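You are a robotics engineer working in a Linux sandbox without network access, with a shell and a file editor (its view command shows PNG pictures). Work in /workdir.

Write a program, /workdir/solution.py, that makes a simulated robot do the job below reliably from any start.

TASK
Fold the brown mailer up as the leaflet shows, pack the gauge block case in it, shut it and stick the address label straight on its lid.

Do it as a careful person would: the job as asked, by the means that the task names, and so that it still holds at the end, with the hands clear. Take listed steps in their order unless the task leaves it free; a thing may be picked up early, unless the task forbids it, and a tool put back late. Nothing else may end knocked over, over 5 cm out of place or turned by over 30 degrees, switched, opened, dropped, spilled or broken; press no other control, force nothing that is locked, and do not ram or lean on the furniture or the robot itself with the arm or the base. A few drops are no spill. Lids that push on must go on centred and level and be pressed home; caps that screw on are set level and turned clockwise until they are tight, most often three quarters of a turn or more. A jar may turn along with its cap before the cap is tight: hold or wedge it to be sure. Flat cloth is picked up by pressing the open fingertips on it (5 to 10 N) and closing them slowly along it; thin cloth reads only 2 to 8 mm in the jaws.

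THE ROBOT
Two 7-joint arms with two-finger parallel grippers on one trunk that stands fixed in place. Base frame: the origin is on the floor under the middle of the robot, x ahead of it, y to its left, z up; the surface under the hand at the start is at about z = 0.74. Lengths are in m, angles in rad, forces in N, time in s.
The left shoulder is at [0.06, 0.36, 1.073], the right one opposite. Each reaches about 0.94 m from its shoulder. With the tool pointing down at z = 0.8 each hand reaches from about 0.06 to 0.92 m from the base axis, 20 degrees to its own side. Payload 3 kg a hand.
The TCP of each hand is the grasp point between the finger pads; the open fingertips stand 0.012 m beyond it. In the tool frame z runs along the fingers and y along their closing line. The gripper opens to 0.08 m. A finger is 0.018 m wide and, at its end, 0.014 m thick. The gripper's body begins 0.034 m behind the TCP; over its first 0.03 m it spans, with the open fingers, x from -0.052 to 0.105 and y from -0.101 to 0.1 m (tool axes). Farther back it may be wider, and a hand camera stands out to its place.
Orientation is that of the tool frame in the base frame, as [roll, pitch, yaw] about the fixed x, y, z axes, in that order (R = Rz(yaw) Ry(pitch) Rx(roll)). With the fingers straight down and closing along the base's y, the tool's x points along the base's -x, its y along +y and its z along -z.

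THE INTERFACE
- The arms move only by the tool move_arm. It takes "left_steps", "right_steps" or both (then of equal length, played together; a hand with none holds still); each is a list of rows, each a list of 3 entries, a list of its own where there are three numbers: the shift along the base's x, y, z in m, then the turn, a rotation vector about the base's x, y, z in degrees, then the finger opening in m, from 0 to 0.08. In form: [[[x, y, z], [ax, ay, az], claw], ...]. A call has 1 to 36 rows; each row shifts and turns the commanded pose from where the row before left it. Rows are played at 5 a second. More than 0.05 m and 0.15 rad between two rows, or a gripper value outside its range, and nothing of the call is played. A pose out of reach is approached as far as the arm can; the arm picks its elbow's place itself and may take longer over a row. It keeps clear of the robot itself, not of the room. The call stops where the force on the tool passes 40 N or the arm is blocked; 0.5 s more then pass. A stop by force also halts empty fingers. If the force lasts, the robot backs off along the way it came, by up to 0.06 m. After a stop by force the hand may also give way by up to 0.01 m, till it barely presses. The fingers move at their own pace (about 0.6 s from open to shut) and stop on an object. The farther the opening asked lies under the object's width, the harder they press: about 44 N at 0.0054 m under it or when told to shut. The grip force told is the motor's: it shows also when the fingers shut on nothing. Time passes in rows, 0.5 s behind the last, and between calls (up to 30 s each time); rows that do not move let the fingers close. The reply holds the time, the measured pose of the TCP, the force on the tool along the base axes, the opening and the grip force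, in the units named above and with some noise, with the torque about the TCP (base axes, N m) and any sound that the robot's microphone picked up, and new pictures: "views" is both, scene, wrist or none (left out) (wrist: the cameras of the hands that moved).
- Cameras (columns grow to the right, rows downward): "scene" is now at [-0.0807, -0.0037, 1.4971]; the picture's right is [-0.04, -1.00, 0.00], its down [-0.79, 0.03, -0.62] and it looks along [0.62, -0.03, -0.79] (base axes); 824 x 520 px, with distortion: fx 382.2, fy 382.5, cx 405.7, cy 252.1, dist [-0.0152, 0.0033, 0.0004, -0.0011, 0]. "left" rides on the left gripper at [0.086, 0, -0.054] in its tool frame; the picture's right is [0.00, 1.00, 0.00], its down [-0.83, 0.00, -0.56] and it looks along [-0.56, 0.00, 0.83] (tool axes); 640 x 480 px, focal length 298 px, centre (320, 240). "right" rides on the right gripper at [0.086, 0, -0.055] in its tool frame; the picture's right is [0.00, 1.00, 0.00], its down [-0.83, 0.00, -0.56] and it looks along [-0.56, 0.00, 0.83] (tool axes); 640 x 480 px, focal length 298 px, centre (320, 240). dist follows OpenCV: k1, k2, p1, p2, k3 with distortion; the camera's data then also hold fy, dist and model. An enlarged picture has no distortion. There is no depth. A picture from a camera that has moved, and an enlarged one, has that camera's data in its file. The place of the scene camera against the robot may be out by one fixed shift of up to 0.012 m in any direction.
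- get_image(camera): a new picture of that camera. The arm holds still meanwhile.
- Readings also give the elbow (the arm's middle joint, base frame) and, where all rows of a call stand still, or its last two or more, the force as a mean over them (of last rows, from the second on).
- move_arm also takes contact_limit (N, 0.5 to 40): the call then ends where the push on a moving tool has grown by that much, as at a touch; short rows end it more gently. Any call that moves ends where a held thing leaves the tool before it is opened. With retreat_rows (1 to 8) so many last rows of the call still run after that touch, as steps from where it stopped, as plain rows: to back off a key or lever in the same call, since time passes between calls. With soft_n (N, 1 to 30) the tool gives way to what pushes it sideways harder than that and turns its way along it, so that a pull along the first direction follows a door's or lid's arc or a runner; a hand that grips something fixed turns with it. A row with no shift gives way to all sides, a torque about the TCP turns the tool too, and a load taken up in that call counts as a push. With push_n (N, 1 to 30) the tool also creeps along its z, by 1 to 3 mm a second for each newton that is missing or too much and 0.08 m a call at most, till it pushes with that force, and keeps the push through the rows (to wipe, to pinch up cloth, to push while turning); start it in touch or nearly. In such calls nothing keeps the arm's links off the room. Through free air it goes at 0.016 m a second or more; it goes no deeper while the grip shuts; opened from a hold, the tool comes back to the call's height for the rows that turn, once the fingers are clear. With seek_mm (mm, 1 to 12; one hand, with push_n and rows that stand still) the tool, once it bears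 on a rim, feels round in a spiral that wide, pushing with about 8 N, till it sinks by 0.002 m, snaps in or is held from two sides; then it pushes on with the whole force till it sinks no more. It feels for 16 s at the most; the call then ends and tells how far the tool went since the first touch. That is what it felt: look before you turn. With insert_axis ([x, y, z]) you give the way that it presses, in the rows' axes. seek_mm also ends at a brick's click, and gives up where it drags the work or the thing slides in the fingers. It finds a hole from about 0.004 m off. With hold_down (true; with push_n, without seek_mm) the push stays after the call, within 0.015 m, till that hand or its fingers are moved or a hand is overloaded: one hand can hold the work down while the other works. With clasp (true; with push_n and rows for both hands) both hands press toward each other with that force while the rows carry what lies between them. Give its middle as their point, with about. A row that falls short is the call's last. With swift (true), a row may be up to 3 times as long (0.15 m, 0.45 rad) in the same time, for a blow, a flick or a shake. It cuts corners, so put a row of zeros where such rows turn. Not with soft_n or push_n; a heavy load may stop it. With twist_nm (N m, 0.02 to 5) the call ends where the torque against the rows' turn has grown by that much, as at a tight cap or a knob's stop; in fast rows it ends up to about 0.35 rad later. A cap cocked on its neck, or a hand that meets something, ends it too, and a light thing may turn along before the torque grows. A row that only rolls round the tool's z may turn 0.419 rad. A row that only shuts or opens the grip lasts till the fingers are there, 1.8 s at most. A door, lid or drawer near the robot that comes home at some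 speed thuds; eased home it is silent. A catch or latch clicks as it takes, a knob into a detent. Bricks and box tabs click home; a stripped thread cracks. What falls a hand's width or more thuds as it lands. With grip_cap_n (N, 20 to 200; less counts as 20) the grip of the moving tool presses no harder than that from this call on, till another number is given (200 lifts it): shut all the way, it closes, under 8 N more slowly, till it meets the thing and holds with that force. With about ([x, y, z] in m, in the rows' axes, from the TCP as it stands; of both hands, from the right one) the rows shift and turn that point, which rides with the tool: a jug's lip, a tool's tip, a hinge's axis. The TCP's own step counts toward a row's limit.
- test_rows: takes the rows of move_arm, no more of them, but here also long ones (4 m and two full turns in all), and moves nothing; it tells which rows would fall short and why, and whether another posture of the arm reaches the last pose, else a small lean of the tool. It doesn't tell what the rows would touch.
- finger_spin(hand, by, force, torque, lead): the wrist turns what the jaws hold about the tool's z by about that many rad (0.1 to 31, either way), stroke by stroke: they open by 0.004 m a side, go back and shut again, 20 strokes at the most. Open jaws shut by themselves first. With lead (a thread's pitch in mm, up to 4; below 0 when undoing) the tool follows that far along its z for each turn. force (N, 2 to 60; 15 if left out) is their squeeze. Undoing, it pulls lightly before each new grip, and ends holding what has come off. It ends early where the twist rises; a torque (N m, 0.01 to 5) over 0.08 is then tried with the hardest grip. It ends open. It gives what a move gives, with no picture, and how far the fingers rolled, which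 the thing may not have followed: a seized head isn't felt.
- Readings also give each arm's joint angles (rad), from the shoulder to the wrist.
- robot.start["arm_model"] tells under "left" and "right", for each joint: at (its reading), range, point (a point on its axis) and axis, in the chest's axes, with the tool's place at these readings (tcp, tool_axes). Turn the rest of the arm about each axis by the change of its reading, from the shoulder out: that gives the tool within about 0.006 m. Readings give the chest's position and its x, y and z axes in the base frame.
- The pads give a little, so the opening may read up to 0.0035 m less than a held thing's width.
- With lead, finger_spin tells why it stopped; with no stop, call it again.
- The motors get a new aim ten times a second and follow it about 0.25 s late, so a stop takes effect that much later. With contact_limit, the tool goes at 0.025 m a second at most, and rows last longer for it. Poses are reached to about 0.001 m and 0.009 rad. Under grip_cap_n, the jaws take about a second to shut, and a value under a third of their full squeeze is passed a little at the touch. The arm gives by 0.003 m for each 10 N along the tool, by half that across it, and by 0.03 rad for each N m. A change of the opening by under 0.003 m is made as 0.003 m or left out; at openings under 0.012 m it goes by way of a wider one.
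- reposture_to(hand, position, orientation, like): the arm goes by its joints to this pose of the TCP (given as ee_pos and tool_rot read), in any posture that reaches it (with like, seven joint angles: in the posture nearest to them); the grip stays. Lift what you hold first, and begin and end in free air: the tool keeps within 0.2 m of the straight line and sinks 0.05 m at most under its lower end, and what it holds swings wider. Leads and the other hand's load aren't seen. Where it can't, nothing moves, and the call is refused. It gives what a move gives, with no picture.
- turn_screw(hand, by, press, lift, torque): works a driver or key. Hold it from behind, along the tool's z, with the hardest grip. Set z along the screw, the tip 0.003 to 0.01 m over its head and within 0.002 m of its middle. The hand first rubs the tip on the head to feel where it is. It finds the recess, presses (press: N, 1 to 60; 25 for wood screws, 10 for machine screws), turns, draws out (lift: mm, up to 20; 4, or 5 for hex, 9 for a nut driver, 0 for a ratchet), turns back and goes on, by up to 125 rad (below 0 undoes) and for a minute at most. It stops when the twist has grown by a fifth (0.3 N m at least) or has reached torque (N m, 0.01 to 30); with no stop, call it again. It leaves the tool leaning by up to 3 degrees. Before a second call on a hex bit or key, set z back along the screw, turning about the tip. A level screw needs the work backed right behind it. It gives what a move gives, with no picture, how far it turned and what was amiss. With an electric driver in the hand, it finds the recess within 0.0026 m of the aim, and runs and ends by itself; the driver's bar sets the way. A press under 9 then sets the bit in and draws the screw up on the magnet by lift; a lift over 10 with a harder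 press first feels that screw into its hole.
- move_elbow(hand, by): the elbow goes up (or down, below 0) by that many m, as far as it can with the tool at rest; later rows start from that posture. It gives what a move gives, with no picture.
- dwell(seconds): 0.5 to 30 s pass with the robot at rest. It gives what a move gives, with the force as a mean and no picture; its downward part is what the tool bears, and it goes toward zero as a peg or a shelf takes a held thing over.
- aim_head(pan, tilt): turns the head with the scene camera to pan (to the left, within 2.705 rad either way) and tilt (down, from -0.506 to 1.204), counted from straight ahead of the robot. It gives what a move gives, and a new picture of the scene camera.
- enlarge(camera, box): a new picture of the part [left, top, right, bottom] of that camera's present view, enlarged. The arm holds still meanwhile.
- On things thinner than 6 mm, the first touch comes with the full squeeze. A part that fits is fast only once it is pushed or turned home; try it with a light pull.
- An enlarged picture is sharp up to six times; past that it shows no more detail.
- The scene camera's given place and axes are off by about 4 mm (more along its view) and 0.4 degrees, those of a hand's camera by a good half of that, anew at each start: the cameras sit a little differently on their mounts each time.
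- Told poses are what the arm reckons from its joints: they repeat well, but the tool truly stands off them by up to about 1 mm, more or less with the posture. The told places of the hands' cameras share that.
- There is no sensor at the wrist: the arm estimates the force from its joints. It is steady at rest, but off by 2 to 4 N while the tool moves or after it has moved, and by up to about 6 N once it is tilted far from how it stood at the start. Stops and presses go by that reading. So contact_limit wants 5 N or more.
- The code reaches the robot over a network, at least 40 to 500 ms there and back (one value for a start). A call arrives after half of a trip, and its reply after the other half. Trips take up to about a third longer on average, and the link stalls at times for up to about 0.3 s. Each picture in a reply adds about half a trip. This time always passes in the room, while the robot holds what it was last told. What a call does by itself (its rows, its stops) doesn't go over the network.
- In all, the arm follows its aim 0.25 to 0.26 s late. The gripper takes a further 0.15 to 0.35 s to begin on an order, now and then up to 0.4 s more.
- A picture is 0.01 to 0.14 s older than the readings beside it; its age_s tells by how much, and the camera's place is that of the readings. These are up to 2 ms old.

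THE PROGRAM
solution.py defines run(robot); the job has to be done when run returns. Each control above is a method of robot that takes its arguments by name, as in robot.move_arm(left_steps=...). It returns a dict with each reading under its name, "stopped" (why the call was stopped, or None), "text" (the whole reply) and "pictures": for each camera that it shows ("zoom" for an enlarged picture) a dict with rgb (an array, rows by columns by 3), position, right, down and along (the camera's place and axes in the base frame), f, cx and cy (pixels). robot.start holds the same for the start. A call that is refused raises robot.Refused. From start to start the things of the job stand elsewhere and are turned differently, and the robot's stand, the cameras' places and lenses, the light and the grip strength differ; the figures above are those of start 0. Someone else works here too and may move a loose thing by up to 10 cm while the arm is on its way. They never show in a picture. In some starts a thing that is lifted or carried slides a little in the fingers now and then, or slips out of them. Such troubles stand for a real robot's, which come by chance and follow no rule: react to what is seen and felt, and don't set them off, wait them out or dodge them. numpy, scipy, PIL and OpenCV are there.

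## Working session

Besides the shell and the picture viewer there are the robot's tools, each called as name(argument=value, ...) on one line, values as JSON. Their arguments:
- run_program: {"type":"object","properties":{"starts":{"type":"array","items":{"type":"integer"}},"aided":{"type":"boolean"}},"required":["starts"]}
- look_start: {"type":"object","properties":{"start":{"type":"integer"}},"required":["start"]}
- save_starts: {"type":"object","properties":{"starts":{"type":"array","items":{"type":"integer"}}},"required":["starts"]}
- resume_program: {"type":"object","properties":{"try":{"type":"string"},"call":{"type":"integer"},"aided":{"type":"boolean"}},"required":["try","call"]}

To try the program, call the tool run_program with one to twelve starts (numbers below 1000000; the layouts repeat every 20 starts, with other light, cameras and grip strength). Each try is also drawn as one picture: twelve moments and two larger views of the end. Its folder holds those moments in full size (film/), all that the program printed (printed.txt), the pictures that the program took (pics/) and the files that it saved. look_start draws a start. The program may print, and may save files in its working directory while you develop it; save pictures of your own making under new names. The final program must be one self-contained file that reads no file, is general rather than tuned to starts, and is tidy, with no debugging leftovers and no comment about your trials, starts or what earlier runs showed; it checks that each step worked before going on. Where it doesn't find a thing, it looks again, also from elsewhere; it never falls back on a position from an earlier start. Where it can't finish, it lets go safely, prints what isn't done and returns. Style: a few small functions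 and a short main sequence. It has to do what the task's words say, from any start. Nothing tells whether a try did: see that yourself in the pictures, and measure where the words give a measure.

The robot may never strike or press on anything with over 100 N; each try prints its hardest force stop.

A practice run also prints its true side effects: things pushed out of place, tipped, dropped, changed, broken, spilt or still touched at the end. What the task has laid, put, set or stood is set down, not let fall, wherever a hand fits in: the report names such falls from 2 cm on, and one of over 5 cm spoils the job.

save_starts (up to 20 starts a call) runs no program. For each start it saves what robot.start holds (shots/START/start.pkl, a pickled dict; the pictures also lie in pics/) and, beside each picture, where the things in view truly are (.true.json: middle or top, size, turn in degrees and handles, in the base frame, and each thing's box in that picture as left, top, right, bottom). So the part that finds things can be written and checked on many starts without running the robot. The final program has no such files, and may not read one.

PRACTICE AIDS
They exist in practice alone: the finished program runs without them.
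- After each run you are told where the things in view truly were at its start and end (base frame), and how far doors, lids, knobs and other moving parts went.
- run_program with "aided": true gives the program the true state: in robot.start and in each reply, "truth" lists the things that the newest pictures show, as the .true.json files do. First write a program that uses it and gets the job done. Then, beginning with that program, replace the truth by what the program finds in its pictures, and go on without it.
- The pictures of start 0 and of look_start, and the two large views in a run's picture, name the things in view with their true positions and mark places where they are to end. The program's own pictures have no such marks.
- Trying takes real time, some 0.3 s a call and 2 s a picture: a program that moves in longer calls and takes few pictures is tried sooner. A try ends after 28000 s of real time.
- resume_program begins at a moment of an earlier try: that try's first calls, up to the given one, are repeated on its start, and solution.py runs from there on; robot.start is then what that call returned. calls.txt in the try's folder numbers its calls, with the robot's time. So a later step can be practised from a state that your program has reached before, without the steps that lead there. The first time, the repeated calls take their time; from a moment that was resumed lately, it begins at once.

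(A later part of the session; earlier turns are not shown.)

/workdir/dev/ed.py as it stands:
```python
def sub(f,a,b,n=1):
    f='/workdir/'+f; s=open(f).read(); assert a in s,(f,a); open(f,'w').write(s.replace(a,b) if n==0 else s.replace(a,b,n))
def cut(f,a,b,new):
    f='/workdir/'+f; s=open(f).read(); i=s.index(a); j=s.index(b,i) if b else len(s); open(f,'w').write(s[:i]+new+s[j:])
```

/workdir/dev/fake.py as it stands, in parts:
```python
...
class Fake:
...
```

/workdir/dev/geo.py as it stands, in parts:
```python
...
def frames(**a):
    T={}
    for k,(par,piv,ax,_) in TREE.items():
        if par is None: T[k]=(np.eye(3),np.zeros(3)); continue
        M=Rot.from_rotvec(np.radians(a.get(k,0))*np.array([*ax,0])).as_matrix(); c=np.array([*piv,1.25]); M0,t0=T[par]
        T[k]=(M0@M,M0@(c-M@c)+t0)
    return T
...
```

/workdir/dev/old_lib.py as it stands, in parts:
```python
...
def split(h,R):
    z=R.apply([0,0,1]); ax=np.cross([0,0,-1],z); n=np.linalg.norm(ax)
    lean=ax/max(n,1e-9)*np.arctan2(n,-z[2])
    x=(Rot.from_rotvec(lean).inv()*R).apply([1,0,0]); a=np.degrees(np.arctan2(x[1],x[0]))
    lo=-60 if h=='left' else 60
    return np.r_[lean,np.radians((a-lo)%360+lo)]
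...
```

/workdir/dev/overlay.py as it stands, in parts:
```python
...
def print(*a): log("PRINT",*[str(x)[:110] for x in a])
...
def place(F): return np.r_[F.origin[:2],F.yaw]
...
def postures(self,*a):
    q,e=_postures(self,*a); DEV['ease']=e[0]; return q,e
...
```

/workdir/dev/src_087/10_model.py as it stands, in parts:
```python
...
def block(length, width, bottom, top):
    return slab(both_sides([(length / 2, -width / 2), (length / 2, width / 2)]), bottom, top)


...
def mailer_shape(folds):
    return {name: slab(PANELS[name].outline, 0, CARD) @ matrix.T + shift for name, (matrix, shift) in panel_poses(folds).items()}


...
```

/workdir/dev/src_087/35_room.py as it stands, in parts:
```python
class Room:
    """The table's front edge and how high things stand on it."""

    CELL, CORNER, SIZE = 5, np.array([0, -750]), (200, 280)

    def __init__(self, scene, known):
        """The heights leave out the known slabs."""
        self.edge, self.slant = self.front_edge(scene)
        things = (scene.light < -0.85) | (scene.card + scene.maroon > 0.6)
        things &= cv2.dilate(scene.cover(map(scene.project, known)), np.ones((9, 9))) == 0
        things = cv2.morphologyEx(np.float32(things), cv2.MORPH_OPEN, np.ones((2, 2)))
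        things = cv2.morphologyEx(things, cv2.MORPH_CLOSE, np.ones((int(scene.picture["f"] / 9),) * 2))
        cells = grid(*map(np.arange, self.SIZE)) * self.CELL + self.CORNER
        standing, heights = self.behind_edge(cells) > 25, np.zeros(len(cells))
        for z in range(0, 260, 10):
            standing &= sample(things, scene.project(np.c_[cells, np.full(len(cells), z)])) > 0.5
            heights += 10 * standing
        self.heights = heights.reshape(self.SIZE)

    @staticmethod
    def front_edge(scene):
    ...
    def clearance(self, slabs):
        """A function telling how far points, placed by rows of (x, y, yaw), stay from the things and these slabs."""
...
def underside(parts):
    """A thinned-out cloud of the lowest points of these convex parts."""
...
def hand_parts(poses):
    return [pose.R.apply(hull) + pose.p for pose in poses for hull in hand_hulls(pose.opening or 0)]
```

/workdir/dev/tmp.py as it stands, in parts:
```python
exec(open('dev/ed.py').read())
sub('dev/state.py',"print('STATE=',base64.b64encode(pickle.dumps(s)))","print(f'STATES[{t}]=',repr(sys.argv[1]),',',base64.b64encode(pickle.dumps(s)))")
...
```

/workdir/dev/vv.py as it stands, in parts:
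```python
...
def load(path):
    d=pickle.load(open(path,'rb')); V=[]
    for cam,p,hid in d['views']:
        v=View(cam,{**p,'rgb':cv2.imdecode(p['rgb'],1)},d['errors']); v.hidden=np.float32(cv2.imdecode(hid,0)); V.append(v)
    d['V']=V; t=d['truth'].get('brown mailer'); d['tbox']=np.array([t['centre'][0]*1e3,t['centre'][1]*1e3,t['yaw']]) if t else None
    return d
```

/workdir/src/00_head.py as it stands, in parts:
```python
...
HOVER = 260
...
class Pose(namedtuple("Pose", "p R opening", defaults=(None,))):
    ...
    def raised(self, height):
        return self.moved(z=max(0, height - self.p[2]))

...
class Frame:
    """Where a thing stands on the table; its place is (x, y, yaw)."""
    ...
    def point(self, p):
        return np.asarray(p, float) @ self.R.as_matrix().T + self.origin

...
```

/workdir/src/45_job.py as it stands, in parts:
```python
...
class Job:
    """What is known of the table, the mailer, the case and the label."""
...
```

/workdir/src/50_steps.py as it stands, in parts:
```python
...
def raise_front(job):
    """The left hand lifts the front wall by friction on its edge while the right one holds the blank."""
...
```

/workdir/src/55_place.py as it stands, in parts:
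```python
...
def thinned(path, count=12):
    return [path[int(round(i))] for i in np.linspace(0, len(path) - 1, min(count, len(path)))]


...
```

```bash
cd /workdir; cat > /tmp/t.py <<'E'
import glob,pickle,sys,json
for f in sorted(glob.glob('/workdir/src/*.py')): exec(open(f).read())
ims=[]
for run in ('088_start78','088_start73'):
    f=sorted(glob.glob(f'/workdir/runs/{run}/**/state_*.pkl',recursive=True),key=lambda x:float(x.split('state_')[1][:-4]))[1 if '78' in run else -8]
    d=pickle.load(open(f,'rb')); H=10.*cv2.imdecode(np.frombuffer(d['room'][2],np.uint8),0)
    L=pickle.load(open(sorted(glob.glob(f'/workdir/runs/{run}/**/look01.pkl',recursive=True))[0],'rb'))
    im=cv2.applyColorMap(np.uint8(H.clip(0,255)),cv2.COLORMAP_JET); im=cv2.resize(im,None,fx=3,fy=3,interpolation=0)
    def poly(P,c): cv2.polylines(im,[np.int32((P[:,1::-1]-[-750,0])/5*3)],True,c,1)
    T={}
    for g in sorted(glob.glob(f'/workdir/runs/{run}/**/look*.pkl',recursive=True))[:8]: T={**pickle.load(open(g,'rb'))['truth'],**T}
    for n,t in T.items():
        if 'size' in t and 'centre' in t and not n.startswith('brown'):
            poly(Frame(t['centre'][0]*1e3,t['centre'][1]*1e3,t['yaw']).point(block(t['size'][0]*1e3,t['size'][1]*1e3,0,1)[:,0]),(255,255,255))
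            if 'leaf' in n or 'feeder' in n: print(n,t['centre'],t['size'],t['yaw'])
    B=Frame(*d['frames']['box']); print(B.place,d['frames'])
    for s in mailer_shape(d['folds']).values(): poly(B.point(s[:,0]),(0,160,255))
    ims.append(im[::-1,::-1][:480,100:740])
cv2.imwrite('/workdir/dev/m.png',np.hstack(ims))
E
python3 /tmp/t.py; ls runs/088_start78/film | head -20 | tr '\n' ' '
```

```text
label feeder [0.583, 0.265, 0.777] [0.12, 0.118, 0.075] -79.0
mailer leaflet [0.911, -0.05, 0.873] [0.42, 0.193, 0.265] -94.0
[479.72802726  43.16653578 163.24369416] {'box': array([479.72802726,  43.16653578, 163.24369416]), 'case': array([ 592.23157749, -267.75562144, -172.65375028]), 'label': array([541.29083698, 258.01789433, -79.11107441])}
label feeder [0.537, 0.316, 0.777] [0.12, 0.118, 0.075] -90.0
mailer leaflet [0.776, 0.09, 0.873] [0.42, 0.193, 0.265] -88.0
[430.57750207  77.04940905 -73.09570423] {'box': array([430.57750207,  77.04940905, -73.09570423]), 'case': array([ 596.11879714, -193.41646832,  -78.69060074]), 'label': array([494.74081912, 318.96783943, -89.57458869])}
00_0s.png 01_13s.png 02_43s.png 03_61s.png 04_89s.png 05_113s.png 06_158s.png 07_199s.png 08_253s.png 09_317s.png 10_425s.png 11_514s.png 
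```

View /workdir/dev/m.png

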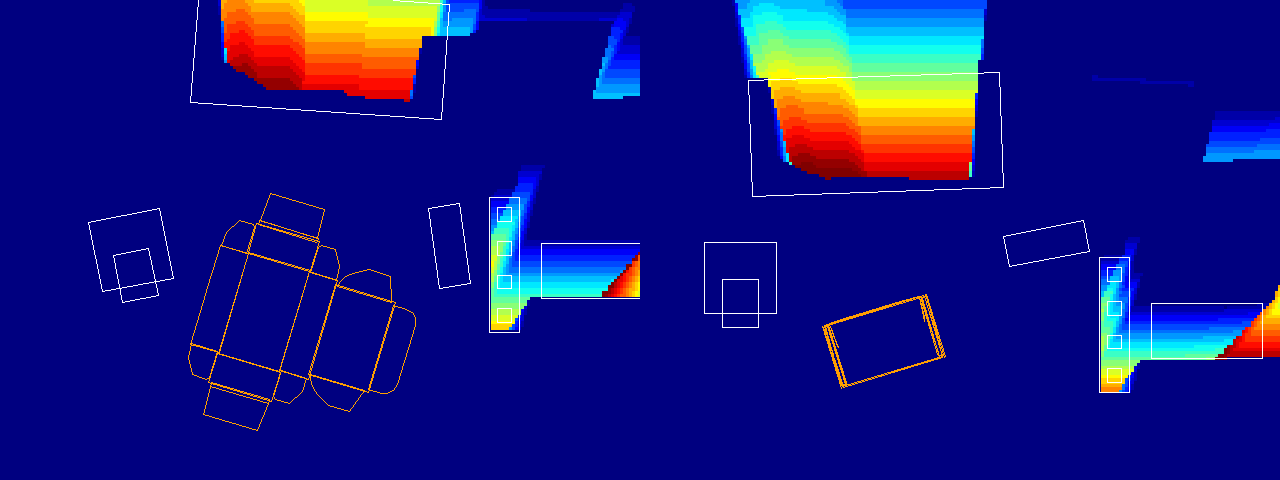

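View /workdir/runs/088_start78/film.png

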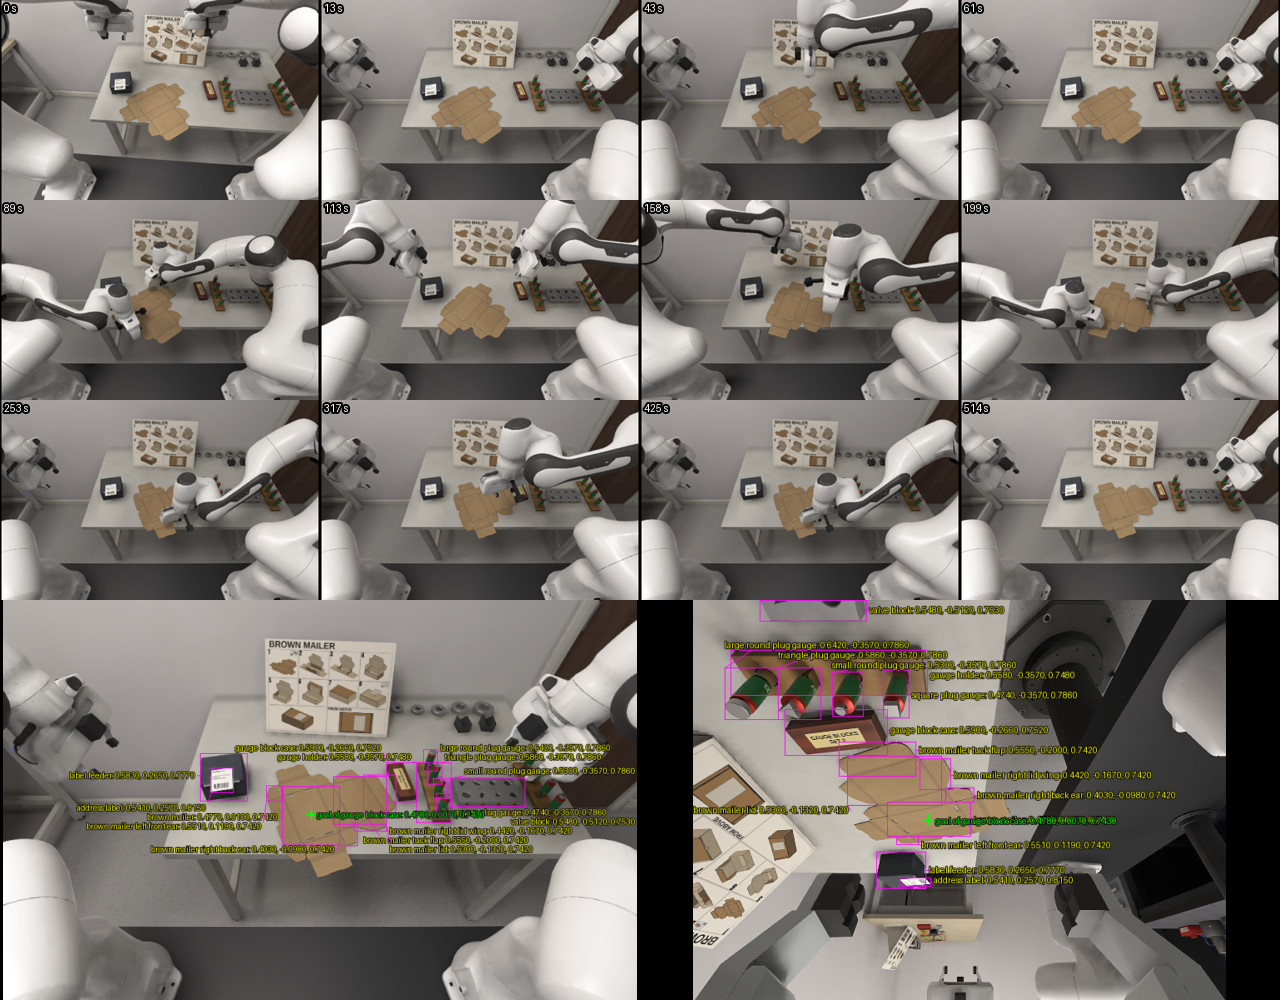

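```bash
cd /workdir; python3 - <<'E'
exec(open('dev/ed.py').read())
sub('src/35_room.py','''        self.heights = heights.reshape(self.SIZE)
''','''        heights = heights.reshape(self.SIZE)
        self.heights = np.maximum(heights, cv2.dilate(heights * (heights > self.TALL), np.ones(self.MARGINS)))
''')
sub('src/35_room.py','''    CELL, CORNER, SIZE = 5, np.array([0, -750]), (200, 280)
''','''    CELL, CORNER, SIZE = 5, np.array([0, -750]), (200, 280)
    TALL, MARGINS = 170, (7, 19)  # the leaflet is widened by its white margins, which do not stand out
''')
E
cat >> dev/fake.py <<'E'
E
cat > dev/f5.py <<'E'
exec(open('/workdir/dev/fake.py').read().split("if __name__")[0])
def load_state(run,k,n):
    job=Job(Fake(n)); f=sorted(glob.glob(f'/workdir/runs/{run}/**/state_*.pkl',recursive=True),key=lambda x:float(x.split('state_')[1][:-4]))[k]
    d=pickle.load(open(f,'rb')); job.folds=d['folds']
    for k,v in d['frames'].items(): setattr(job,k,Frame(*v))
    job.room=Room.__new__(Room); job.room.edge,job.room.slant=d['room'][:2]; job.room.heights=10.*cv2.imdecode(np.frombuffer(d['room'][2],np.uint8),0); return job
_h=handiest
def handiest(options,clearance):
    r=_h(options,clearance)
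    builtins.print('     ',options[0][0].name,options[0][1][0].p[:2].round(),[(round(float(h.postures([Frame().place],[thinned(p)[0].raised(HOVER),*thinned(p)],1)[1][0]),1),int(clearance(underside(hand_parts(thinned(p))),[0,0,0]))) for h,p in options]); return r
_c=cage
def cage(job,frames):
    builtins.print('  cage',frames[0].place.round(),frames[-1].place.round()); r=_c(job,frames); builtins.print('  ->',round(r[1],2)); return r
if __name__=='__main__':
    job=load_state('088_start78',2,18); DEV['step']='raise'
    Job.look=lambda *a,**k:1/0
    try: raise_front(job)
    except ZeroDivisionError: pass
E
python3 dev/f5.py 2>&1 | sed 's/  */ /g; s/\.\([] ]\)/\1/g' | cut -c1-150
```

```text
 site raise [477.2 10.5 200.5] -> [481 -23.3 -90 ] -1.58 1.0
 cage [477 11 200] [481 -23 270]
 left [592 135] [(0.1, -32), (1.2, -35), (1.2, -37), (1.3, -38)]
 right [ 362 -114] [(0.9, 52), (0.9, 47), (0.5, 62), (-0.5, 47)]
 left [592 135] [(0.1, -32), (1.2, -35), (1.2, -37), (1.3, -38)]
 right [ 470 -227] [(1.1, 9), (1.1, 9), (-0.3, 9), (0.3, 28)]
 -> -0.62
 cage [477 11 200] [475 -21 265]
 left [592 135] [(0.3, -30), (1.2, -37), (1.3, -37), (1.2, -38)]
 right [ 362 -114] [(1.0, 52), (0.9, 49), (0.9, 57), (-0.5, 49)]
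 left [592 135] [(0.3, -30), (1.2, -37), (1.3, -37), (1.2, -38)]
 right [ 470 -227] [(1.1, 9), (1.1, 9), (0.1, 9), (0.4, 19)]
 -> -0.58
 cage [477 11 200] [446 -8 240]
 left [592 135] [(0.7, -30), (1.2, -33), (1.3, -42), (1.2, -38)]
 right [ 362 -114] [(0.9, 82), (0.9, 90), (1.0, 93), (-0.5, 94)]
 left [592 135] [(0.7, -30), (1.2, -33), (1.3, -42), (1.2, -38)]
 right [ 470 -227] [(1.2, 9), (1.1, 9), (1.2, 9), (0.4, 25)]
 -> -0.58
 cage [477 11 200] [423 3 220]
 left [592 135] [(1.1, -32), (1.2, -33), (1.2, -42), (1.2, -38)]
 right [ 362 -114] [(0.9, 100), (0.9, 100), (0.9, 100), (-0.3, 100)]
 left [592 135] [(1.1, -32), (1.2, -33), (1.2, -42), (1.2, -38)]
 right [ 470 -227] [(1.1, 9), (1.1, 9), (1.1, 9), (0.3, 36)]
 -> -0.62
```

```bash
cd /workdir; wc -l src/*.py; ls dev; cat src/00_head.py src/10_model.py
```

```text
  124 src/00_head.py
  106 src/10_model.py
  205 src/20_arms.py
  126 src/30_eyes.py
   91 src/32_fit.py
   72 src/35_room.py
  128 src/40_fold.py
  179 src/45_job.py
  198 src/50_steps.py
  142 src/55_place.py
  227 src/60_pack.py
   76 src/70_main.py
 1674 total
arm.py
bad.sh
blank.png
blank_raw.png
e1.py
e10.py
e11.py
e2.py
e3.py
e4.py
e5.py
e6.py
e7.py
e8.py
e9.py
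ed.py
ev1.py
f1.out
f1.py
f2.out
f2.py
f3.py
f4.py
f5.py
fake.out
fake.py
geo.py
hand.py
layouts.py
list.py
list2.py
lk.py
log.sh
m.png
m0.png
m1.png
map.py
mk.sh
mont.py
old_lib.py
old_steps.py
overlay.py
packopt.py
packopt2.py
rect.py
show.py
src_079
src_084
src_087
state.py
tmp.py
v1.py
v2.py
v3.py
v4.py
v5.py
v6.py
v7.py
v8.py
v9.py
vv.py
why.py
"""Folds the brown mailer, packs the gauge block case in it, shuts it and labels it.

Lengths are in mm, heights count from the table top and angles are in degrees. Hand paths are
given in the frame of the thing worked on. The mailer's frame sits in the middle of its floor,
with x to its right (side +1) and y toward its lid.
"""
import re
from collections import namedtuple
from contextlib import suppress
from functools import partial
from itertools import product

import cv2
import numpy as np
from scipy import ndimage
from scipy.optimize import least_squares
from scipy.spatial.transform import Rotation

TABLE_TOP = np.array([0, 0, 0.74])
LEFT, RIGHT = -1, 1
HANDS = {LEFT: "left", RIGHT: "right"}
UP = np.array([0.0, 0.0, 1.0])
FINGERTIP, FINGER_WIDTH, FINGER_THICKNESS = 12, 18, 13.8
HOVER = 260


class Trouble(Exception):
    """A step did not go as planned."""


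class OutOfReach(Trouble):
    """An arm cannot take a pose."""


# ---------------------------------------------------------------- geometry

def to_mm(position):
    return (np.array(position) - TABLE_TOP) * 1000


def turn(axis, angle):
    return Rotation.from_euler(axis, angle, degrees=True)


def heading(angle):
    return np.array([np.cos(np.radians(angle)), np.sin(np.radians(angle)), 0 * angle])


def sweep(start, stop, step):
    """Values from start to stop, both included, at most step apart."""
    return np.linspace(start, stop, int(np.ceil(abs(stop - start) / step)) + 1)


def grid(*axes):
    return np.stack(np.meshgrid(*axes, indexing="ij"), -1).reshape(-1, len(axes)).astype(float)


class Pose(namedtuple("Pose", "p R opening", defaults=(None,))):
    """A hand's TCP, orientation and opening (None leaves the opening as it is)."""

    def moved(self, x=0, y=0, z=0):
        return self._replace(p=self.p + [x, y, z])

    def backed(self, distance):
        return self._replace(p=self.p - self.R.apply([0, 0, distance]))

    def raised(self, height):
        return self.moved(z=max(0, height - self.p[2]))

    def opened(self, opening):
        return self._replace(opening=opening)


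def between(start, end, step, swing):
    """Poses after start up to end, at most step mm and swing rad apart."""
    spin = (end.R * start.R.inv()).as_rotvec()
    count = max(np.linalg.norm(end.p - start.p) / step, np.linalg.norm(spin) / swing)
    return [Pose(start.p + share * (end.p - start.p), Rotation.from_rotvec(share * spin) * start.R, end.opening)
            for share in sweep(0, 1, 1 / max(count - 1e-3, 1))[1:]]


class Frame:
    """Where a thing stands on the table; its place is (x, y, yaw)."""

    def __init__(self, x=0.0, y=0.0, yaw=0.0):
        self.place, self.origin, self.yaw, self.R = np.array([x, y, yaw], float), np.array([x, y, 0.0]), yaw, turn("z", yaw)

    def point(self, p):
        return np.asarray(p, float) @ self.R.as_matrix().T + self.origin

    def local(self, p):
        return (np.asarray(p, float) - self.origin) @ self.R.as_matrix()

    def pose(self, pose):
        return Pose(self.point(pose.p), self.R * pose.R, pose.opening)


def tool(camera, toward=0, lean=0):
    """Fingers down, the hand's camera out along one heading, the hand leaning toward another."""
    return Rotation.from_rotvec(np.radians(lean) * heading(toward + 90)) * turn("z", camera) * turn("x", 180)


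def mirror(side, angle):
    """A heading given for the right side, as it is on this side."""
    return angle if side == RIGHT else 180 - angle


def tip_at(point, R, opening=0, offset=(0, 0)):
    """The pose with the fingertips' middle, or a spot offset from it in tool axes, at this point."""
    return Pose(np.array(point, float) - R.apply([*offset, FINGERTIP]), R, opening)


def standoff(normal, R, half=FINGER_THICKNESS / 2, depth=0):
    """How far from a surface the middle of a fingertip is when its corner, or its side depth mm up, touches."""
    m = R.inv().apply(normal)
    return FINGER_WIDTH / 2 * abs(m[0]) + half * abs(m[1]) + max(0, depth * m[2])


def against(point, normal, R, opening=0, finger=0, depth=0):
    """The pose in which the fingertips (or finger -1 or 1 alone) lie against a surface at this point."""
    gap = standoff(normal, R, FINGER_THICKNESS / 2 if finger else FINGER_THICKNESS + opening / 2, depth)
    return tip_at(point + gap * normal, R, opening, (0, finger * (opening + FINGER_THICKNESS) / 2))


# ---------------------------------------------------------------- shapes

CARD = 2.8
Panel = namedtuple("Panel", "parent hinge axis outline")


def both_sides(half):
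    return half + [(-x, y) for x, y in half[::-1]]


def both_ends(half):
    return half + [(x, -y) for x, y in half[::-1]]


def mailer_panels():
    """The blank's panels, each hinged on an earlier one; a fold of 0 is flat, 90 is square.

    The floor's own angle tells how far the mailer has rocked back onto its lid.
    """
    panels = {
        "floor": Panel(None, (0, 52.5), (-1, 0), both_sides([(87, -52.5), (87, 52.5)])),
        "front": Panel("floor", (0, -52.5), (-1, 0), both_sides([(12, -101.6), (86, -101.6), (86, -52.5)])),
        "back": Panel("floor", (0, 52.5), (1, 0), both_sides([(86, 52.5), (86, 102.4)])),
        "lid": Panel("back", (0, 101.3), (1, 0), both_sides([(78, 101.3), (78, 204.7)])),
        "tuck": Panel("lid", (0, 203.3), (1, 0), both_sides(
            [(73, 203.3), (73, 226), (70.2, 236.6), (62.4, 244.6), (51.5, 247.4)])),
    }
    ear = [(85, 55.6), (130, 55.6), (134.3, 59.6), (134.3, 84), (109, 98.8), (85, 100.2)]
    for side, name in HANDS.items():
        for part, parent, hinge, outline in (
                ("back ear", "back", 85, ear),
                ("front ear", "front", 85, [(x, -y) for x, y in ear]),
                ("wall", "floor", 88, both_ends([(88, 54.3), (138.7, 54.3)])),
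                ("rim", f"{name} wall", 137.3, both_ends([(137.3, 50.5), (144, 50.5)])),
                ("liner", f"{name} rim", 144, both_ends([(144, 50.3), (192.4, 47.2)])),
                ("wing", "lid", 77, [(77, 104.7), (84, 106), (91, 110), (98, 116), (105, 124.5), (111.5, 135),
                                     (118, 148), (118, 183.8), (77, 197.8)])):
            panels[f"{name} {part}"] = Panel(parent, (side * hinge, 0), (0, -side), [(side * x, y) for x, y in outline])
    return panels


PANELS = mailer_panels()


def slab(outline, bottom, top):
    """Corners of a flat piece: [corner, face, xyz]."""
    return np.array([[(x, y, bottom), (x, y, top)] for x, y in outline], float)


def block(length, width, bottom, top):
    return slab(both_sides([(length / 2, -width / 2), (length / 2, width / 2)]), bottom, top)


def panel_poses(folds):
    """Each panel's turn and shift out of the flat blank, with the creases folded by these angles."""
    bends = Rotation.from_rotvec([np.radians(folds.get(name, 0)) * np.array([*panel.axis, 0]) for name, panel in PANELS.items()])
    poses = {}
    for (name, panel), bend in zip(PANELS.items(), bends.as_matrix()):
        hinge = np.array([*panel.hinge, CARD / 2])
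        matrix, shift = poses.get(panel.parent, (np.eye(3), np.zeros(3)))
        poses[name] = matrix @ bend, matrix @ (hinge - bend @ hinge) + shift
    return poses


def mailer_shape(folds):
    return {name: slab(PANELS[name].outline, 0, CARD) @ matrix.T + shift for name, (matrix, shift) in panel_poses(folds).items()}


def blank_map():
    """For each square mm of the flat blank (counted from -256), its panel's number from 1 on."""
    chart = np.zeros((512, 512), np.uint8)
    for number, panel in enumerate(PANELS.values(), 1):
        cv2.fillPoly(chart, [np.int32(np.round(panel.outline))[:, ::-1] + 256], number)
    return chart


def blank_edges():
    """Spots 5 mm apart along the blank's cut edges and rims, and the index of the panel of each."""
    spots = []
    for index, (name, panel) in enumerate(PANELS.items()):
        corners = np.array(panel.outline)
        hinges = [other for other in PANELS.values() if other.parent == name or other is panel]
        for start, end in zip(corners, np.roll(corners, -1, 0)):
            for spot in np.linspace(start, end, int(np.linalg.norm(end - start) / 5) + 1, endpoint=False):
                if min(abs((spot - other.hinge) @ other.axis[::-1]) for other in hinges) > 2:
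                    spots.append((*spot, CARD / 2, index))
    return np.array(spots)[:, :3], np.int32(spots)[:, 3]


BLANK_MAP, (EDGE_SPOTS, EDGE_PANELS) = blank_map(), blank_edges()
CASE = block(135, 52, 0, 24)
LID_TOP, FEEDER_TOP = 52.6, 75
FEEDER = block(120, 118, 0, FEEDER_TOP) + [0, 43, 0]
LABEL = block(60, 80, FEEDER_TOP, FEEDER_TOP + 0.3)


def hand_hulls(opening):
    """Convex parts of a gripper with its camera and wrist, in the tool frame."""
    reach = opening / 2
    fingers = [np.r_[grid([-9, 9], [s * reach, s * (reach + 14)], [12]),
                     grid([-10, 10], [s * (reach + 10), s * (reach + 26)], [-34])] for s in HANDS]
    body = np.r_[grid([-15, 15], [-92, 92], [-34]), grid([-24, 24], [-101, 101], [-48, -100])]
    camera = np.array([(x, y, z) for x, z in ((76, -62), (94, -49), (112, -73), (94, -86), (30, -100)) for y in (-20, 20)])
    return fingers + [body, camera, grid([-52, 30], [-18, 18], [-45, -90]), grid([-45, 45], [-45, 45], [-105, -260])]
```

```bash
cd /workdir; cat src/20_arms.py
```

```text
# ---------------------------------------------------------------- moving

class Link:
    """The robot, its latest readings and its two hands."""

    def __init__(self, robot):
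        self.robot, self.state, self.clicks = robot, robot.start, 0
        self.mover = None
        self.hands = {side: Hand(self, side) for side in HANDS}

    def call(self, control, **arguments):
        try:
            self.state = {**self.state, **getattr(self.robot, control)(**arguments)}
        except self.robot.Refused as refusal:
            raise OutOfReach(f"{control} was refused: {refusal}") from None
        self.clicks += sum(line.count("click") for line in self.state["text"].splitlines() if "heard" in line)
        return self.state

    def wait(self, seconds):
        self.call("dwell", seconds=seconds)

    def play(self, paths, step=40, yielding=False, **options):
        """Moves the hands together through their poses, by at most step mm a row.

        With yielding, card that gives way between the fingers does not end the move.
        """
        plans = {hand: hand.plan(poses, step) for hand, poses in paths.items()}
        done, length, self.mover = 0, max(map(len, plans.values())), next(iter(plans))
        while done < length:
            rows = {f"{hand.name}_steps": [hand.row(plan[min(k, len(plan) - 1)]) for k in range(done, length)[:36]]
                    for hand, plan in plans.items()}
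            try:
                reply = self.call("move_arm", **rows, **options)
                for line in reply["text"].splitlines():
                    if "out of reach" in line:
                        raise OutOfReach(line)
                if reply["stopped"]:
                    raise Trouble(reply["stopped"])
                done += 36
            except Trouble as trouble:
                plans = {hand: plans.get(hand, [hand.aim]) for hand in self.hands.values()}
                self.wait(0.5)
                for hand in plans:
                    hand.aim = hand.measured().opened(hand.aim.opening)
                if not (yielding and "left the tool" in str(trouble)):
                    raise
                done += max(int(re.search(r"row (\d+)", str(trouble))[1]) - 1, 1)


class Hand:
    """One arm. Its poses are given in the frame that it was last prepared for."""

    def __init__(self, link, side):
        self.link, self.side, self.name = link, side, HANDS[side]
        self.model = link.robot.start["arm_model"][self.name]
        self.frame, self.aim, self.laden = Frame(), self.measured(), False

    def reading(self, name):
        return np.array(self.link.state[f"{self.name}_{name}"])

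    def measured(self):
        return Pose(to_mm(self.reading("ee_pos")), Rotation.from_euler("xyz", self.reading("tool_rot")),
                    1000 * float(self.reading("gripper_width")))

    def force(self):
        return self.frame.R.inv().apply(self.reading("contact_force"))

    @property
    def here(self):
        return Pose(self.frame.local(self.aim.p), self.frame.R.inv() * self.aim.R)

    def plan(self, poses, step):
        """The way through these poses in the base frame, one pose a row."""
        plan = [self.aim]
        for pose in poses:
            opening = min(plan[-1].opening if pose.opening is None else pose.opening, 80)
            plan += between(plan[-1], self.frame.pose(pose.opened(opening)), step, 0.12)
        return plan[1:]

    def row(self, pose):
        last, self.aim = self.aim, pose
        return [((pose.p - last.p) / 1000).tolist(), (pose.R * last.R.inv()).as_rotvec(degrees=True).tolist(),
                float(pose.opening) / 1000]

    def go(self, *poses, step=40, **options):
        self.link.play({self: poses}, step, **options)

    def jaws(self, opening, rows=2, **options):
        self.go(*[self.here.opened(opening)] * rows, **options)

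    def chain(self, angles):
        """For each set of joint angles: TCP and elbow (m, base frame), tool axes and Jacobian."""
        matrix, shift = np.tile(np.eye(3), (len(angles), 1, 1)), np.tile(self.link.state["chest position"], (len(angles), 1))
        joints, axes = [], []
        for angle, point, axis in zip((angles - self.model["at"]).T, self.model["point"], self.model["axis"]):
            joints.append(matrix @ point + shift)
            axes.append(matrix @ axis)
            cross, angle = np.cross(np.eye(3), axis), angle[:, None, None]
            matrix = matrix @ (np.eye(3) + np.sin(angle) * cross + (1 - np.cos(angle)) * (cross @ cross))
            shift = joints[-1] - matrix @ point
        tcp, joints, axes = matrix @ self.model["tcp"] + shift, np.stack(joints, 1), np.stack(axes, 1)
        jacobian = np.concatenate([np.cross(axes, tcp[:, None] - joints), axes], 2).transpose(0, 2, 1)
        return tcp, joints[:, 3], matrix @ np.transpose(self.model["tool_axes"]), jacobian

    def steer(self, angles, turns, origins, pose, damping=1e-5):
        """One step toward the pose in each frame, as the arm would take it, and how easy it is there (1 is ample)."""
        tcp, elbow, axes, jacobian = self.chain(angles)
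        shift, wanted = (turns @ pose.p + origins) / 1000 + TABLE_TOP - tcp, turns @ pose.R.as_matrix()
        miss = np.c_[shift, np.cross(axes, wanted, axis=1).sum(2) / 2]
        inverse = np.linalg.inv(jacobian @ jacobian.transpose(0, 2, 1) + damping * np.eye(6))
        change = (jacobian.transpose(0, 2, 1) @ (inverse @ miss[..., None]))[..., 0]
        low, high = np.transpose(self.model["range"])
        ease = np.min([np.minimum(angles - low, high - angles).min(1) / 0.3, np.trace(inverse, axis1=1, axis2=2) ** -0.5 / 0.06,
                       (-self.side * elbow[:, 1] - 0.2) / 0.15, (elbow[:, 2] - 1.0) / 0.1, (2.95 - angles[:, 3]) / 0.3,
                       2 - np.linalg.norm(shift, axis=1) / 0.01 - np.linalg.norm(wanted - axes, axis=(1, 2)) / 0.08], axis=0)
        return angles + change / np.maximum(1, np.abs(change).max(1, keepdims=True) / 0.3), ease

    def postures(self, places, path, fineness=2):
        """For the path at each place: the joint angles from which it is followed most easily, and that ease."""
        seeds = np.array([[-0.2 - 1.2 * out, 0.3 + 1.2 * out, 0.4 + 1.2 * out, 2.4, wrist, 1, spin]
                          for out in sweep(0, 1, 0.125) for spin in (-2.8, -1.5, 0, 1.4)
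                          for wrist in (-1.5 * out, -2.6, 2.5)[:3 if len(places) == 1 else 1]])
        spots, angles = np.repeat(places, len(seeds), 0), np.tile(seeds, (len(places), 1))
        frames = Rotation.from_rotvec(np.outer(np.radians(spots[:, 2]), UP)).as_matrix(), spots * [1, 1, 0]
        for damping in [1e-3] * 15 + [1e-5] * 5:
            angles, ease = self.steer(angles, *frames, path[0], damping)
        first = angles
        for start, end in zip(path, path[1:]):
            for pose in between(start, end, 50 / fineness, 0.2 / fineness):
                angles, now = self.steer(self.steer(angles, *frames, pose)[0], *frames, pose)
                ease = np.minimum(ease, now)
        merit = np.minimum(ease, 1.2) - 0.01 * np.abs(first - self.reading("joint angles")).sum(1)
        best = merit.reshape(len(places), -1).argmax(1) + len(seeds) * np.arange(len(places))
        return first[best], ease[best]

    def prepare(self, frame, path, out=0):
        """Brings the hand high over the path's start (and out to its side), ready to follow the path."""
        self.rise()
        self.frame = frame
        hover = path[0].raised(HOVER).moved(x=self.side * out)
        angles, _ = self.postures([frame.place], [hover, path[0].raised(HOVER), *path])
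        self.jaws(path[0].opening, 1)
        goal = frame.pose(hover)
        self.link.call("reposture_to", hand=self.name, position=(goal.p / 1000 + TABLE_TOP).tolist(),
                       orientation=goal.R.as_euler("xyz").tolist(), like=angles[0].tolist())
        self.aim = self.measured().opened(path[0].opening)

    def park(self, x=400, y=None):
        """Goes up and out to the hand's own side, the camera looking back inward."""
        outward, spot = -90 * self.side, np.array([x, -420 * self.side if y is None else y, 300])
        self.prepare(Frame(), [Pose(spot, tool(outward, outward, 20), 0 if self.laden else 80)])

    def rise(self):
        """Goes straight up; at the limits of its reach the hand gives way toward an easier place."""
        easy = self.frame.local([480, -300 * self.side, HOVER])
        for share in (0, 0.15, 0.4):
            if self.aim.p[2] < HOVER - 5:
                with suppress(OutOfReach):
                    top = self.here.raised(HOVER)
                    self.go(top.moved(*share * (easy - top.p)), step=30)

    def descend(self, pose):
        self.go(pose.raised(self.here.p[2]), pose)

    def reach(self, pose):
        """Comes down and then in along the fingers."""
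        self.descend(pose.backed(60))
        self.go(pose, step=15)

    def press(self, pose, force, drag=(0, 0)):
        """Holds down what the fingertips just touch in this pose, pulling it sideways with drag (N)."""
        self.descend(pose.moved(z=4))
        self.go(pose.moved(z=2), step=1)
        free = self.force()
        self.go(pose.moved(z=-3), step=1)
        for _ in range(4):
            excess = self.force() - free - [-drag[0], -drag[1], force]
            if abs(excess[2]) < 2:
                return
            self.go(self.here.moved(*np.clip(0.28 * excess, -4, 4)), step=1)
        if excess[2] < -force / 2:
            raise Trouble("there is nothing under the fingers")

    def feel_table(self, pose):
        """By how much the table lies above the fingertips in this pose; -2 beyond its edge."""
        self.descend(pose.moved(z=5))
        self.go(pose.moved(z=3), step=1)
        free = self.force()
        self.go(pose.moved(z=-3), step=0.7)
        return self.measured().p[2] - pose.p[2] if (self.force() - free)[2] > 3 else -2

    def pinch(self, pose, sink):
        """Takes an upright piece of card and leans on it a little."""
        self.reach(pose)
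        self.jaws(0)
        if not 0.5 < self.measured().opening < 8:
            raise Trouble("the card is not between the fingers")
        self.go(self.here.moved(z=-sink), step=1)

    def let_go(self, sink):
        self.go(self.here.moved(z=sink))
        self.jaws(30)
        self.go(self.here.backed(60), step=15)
```

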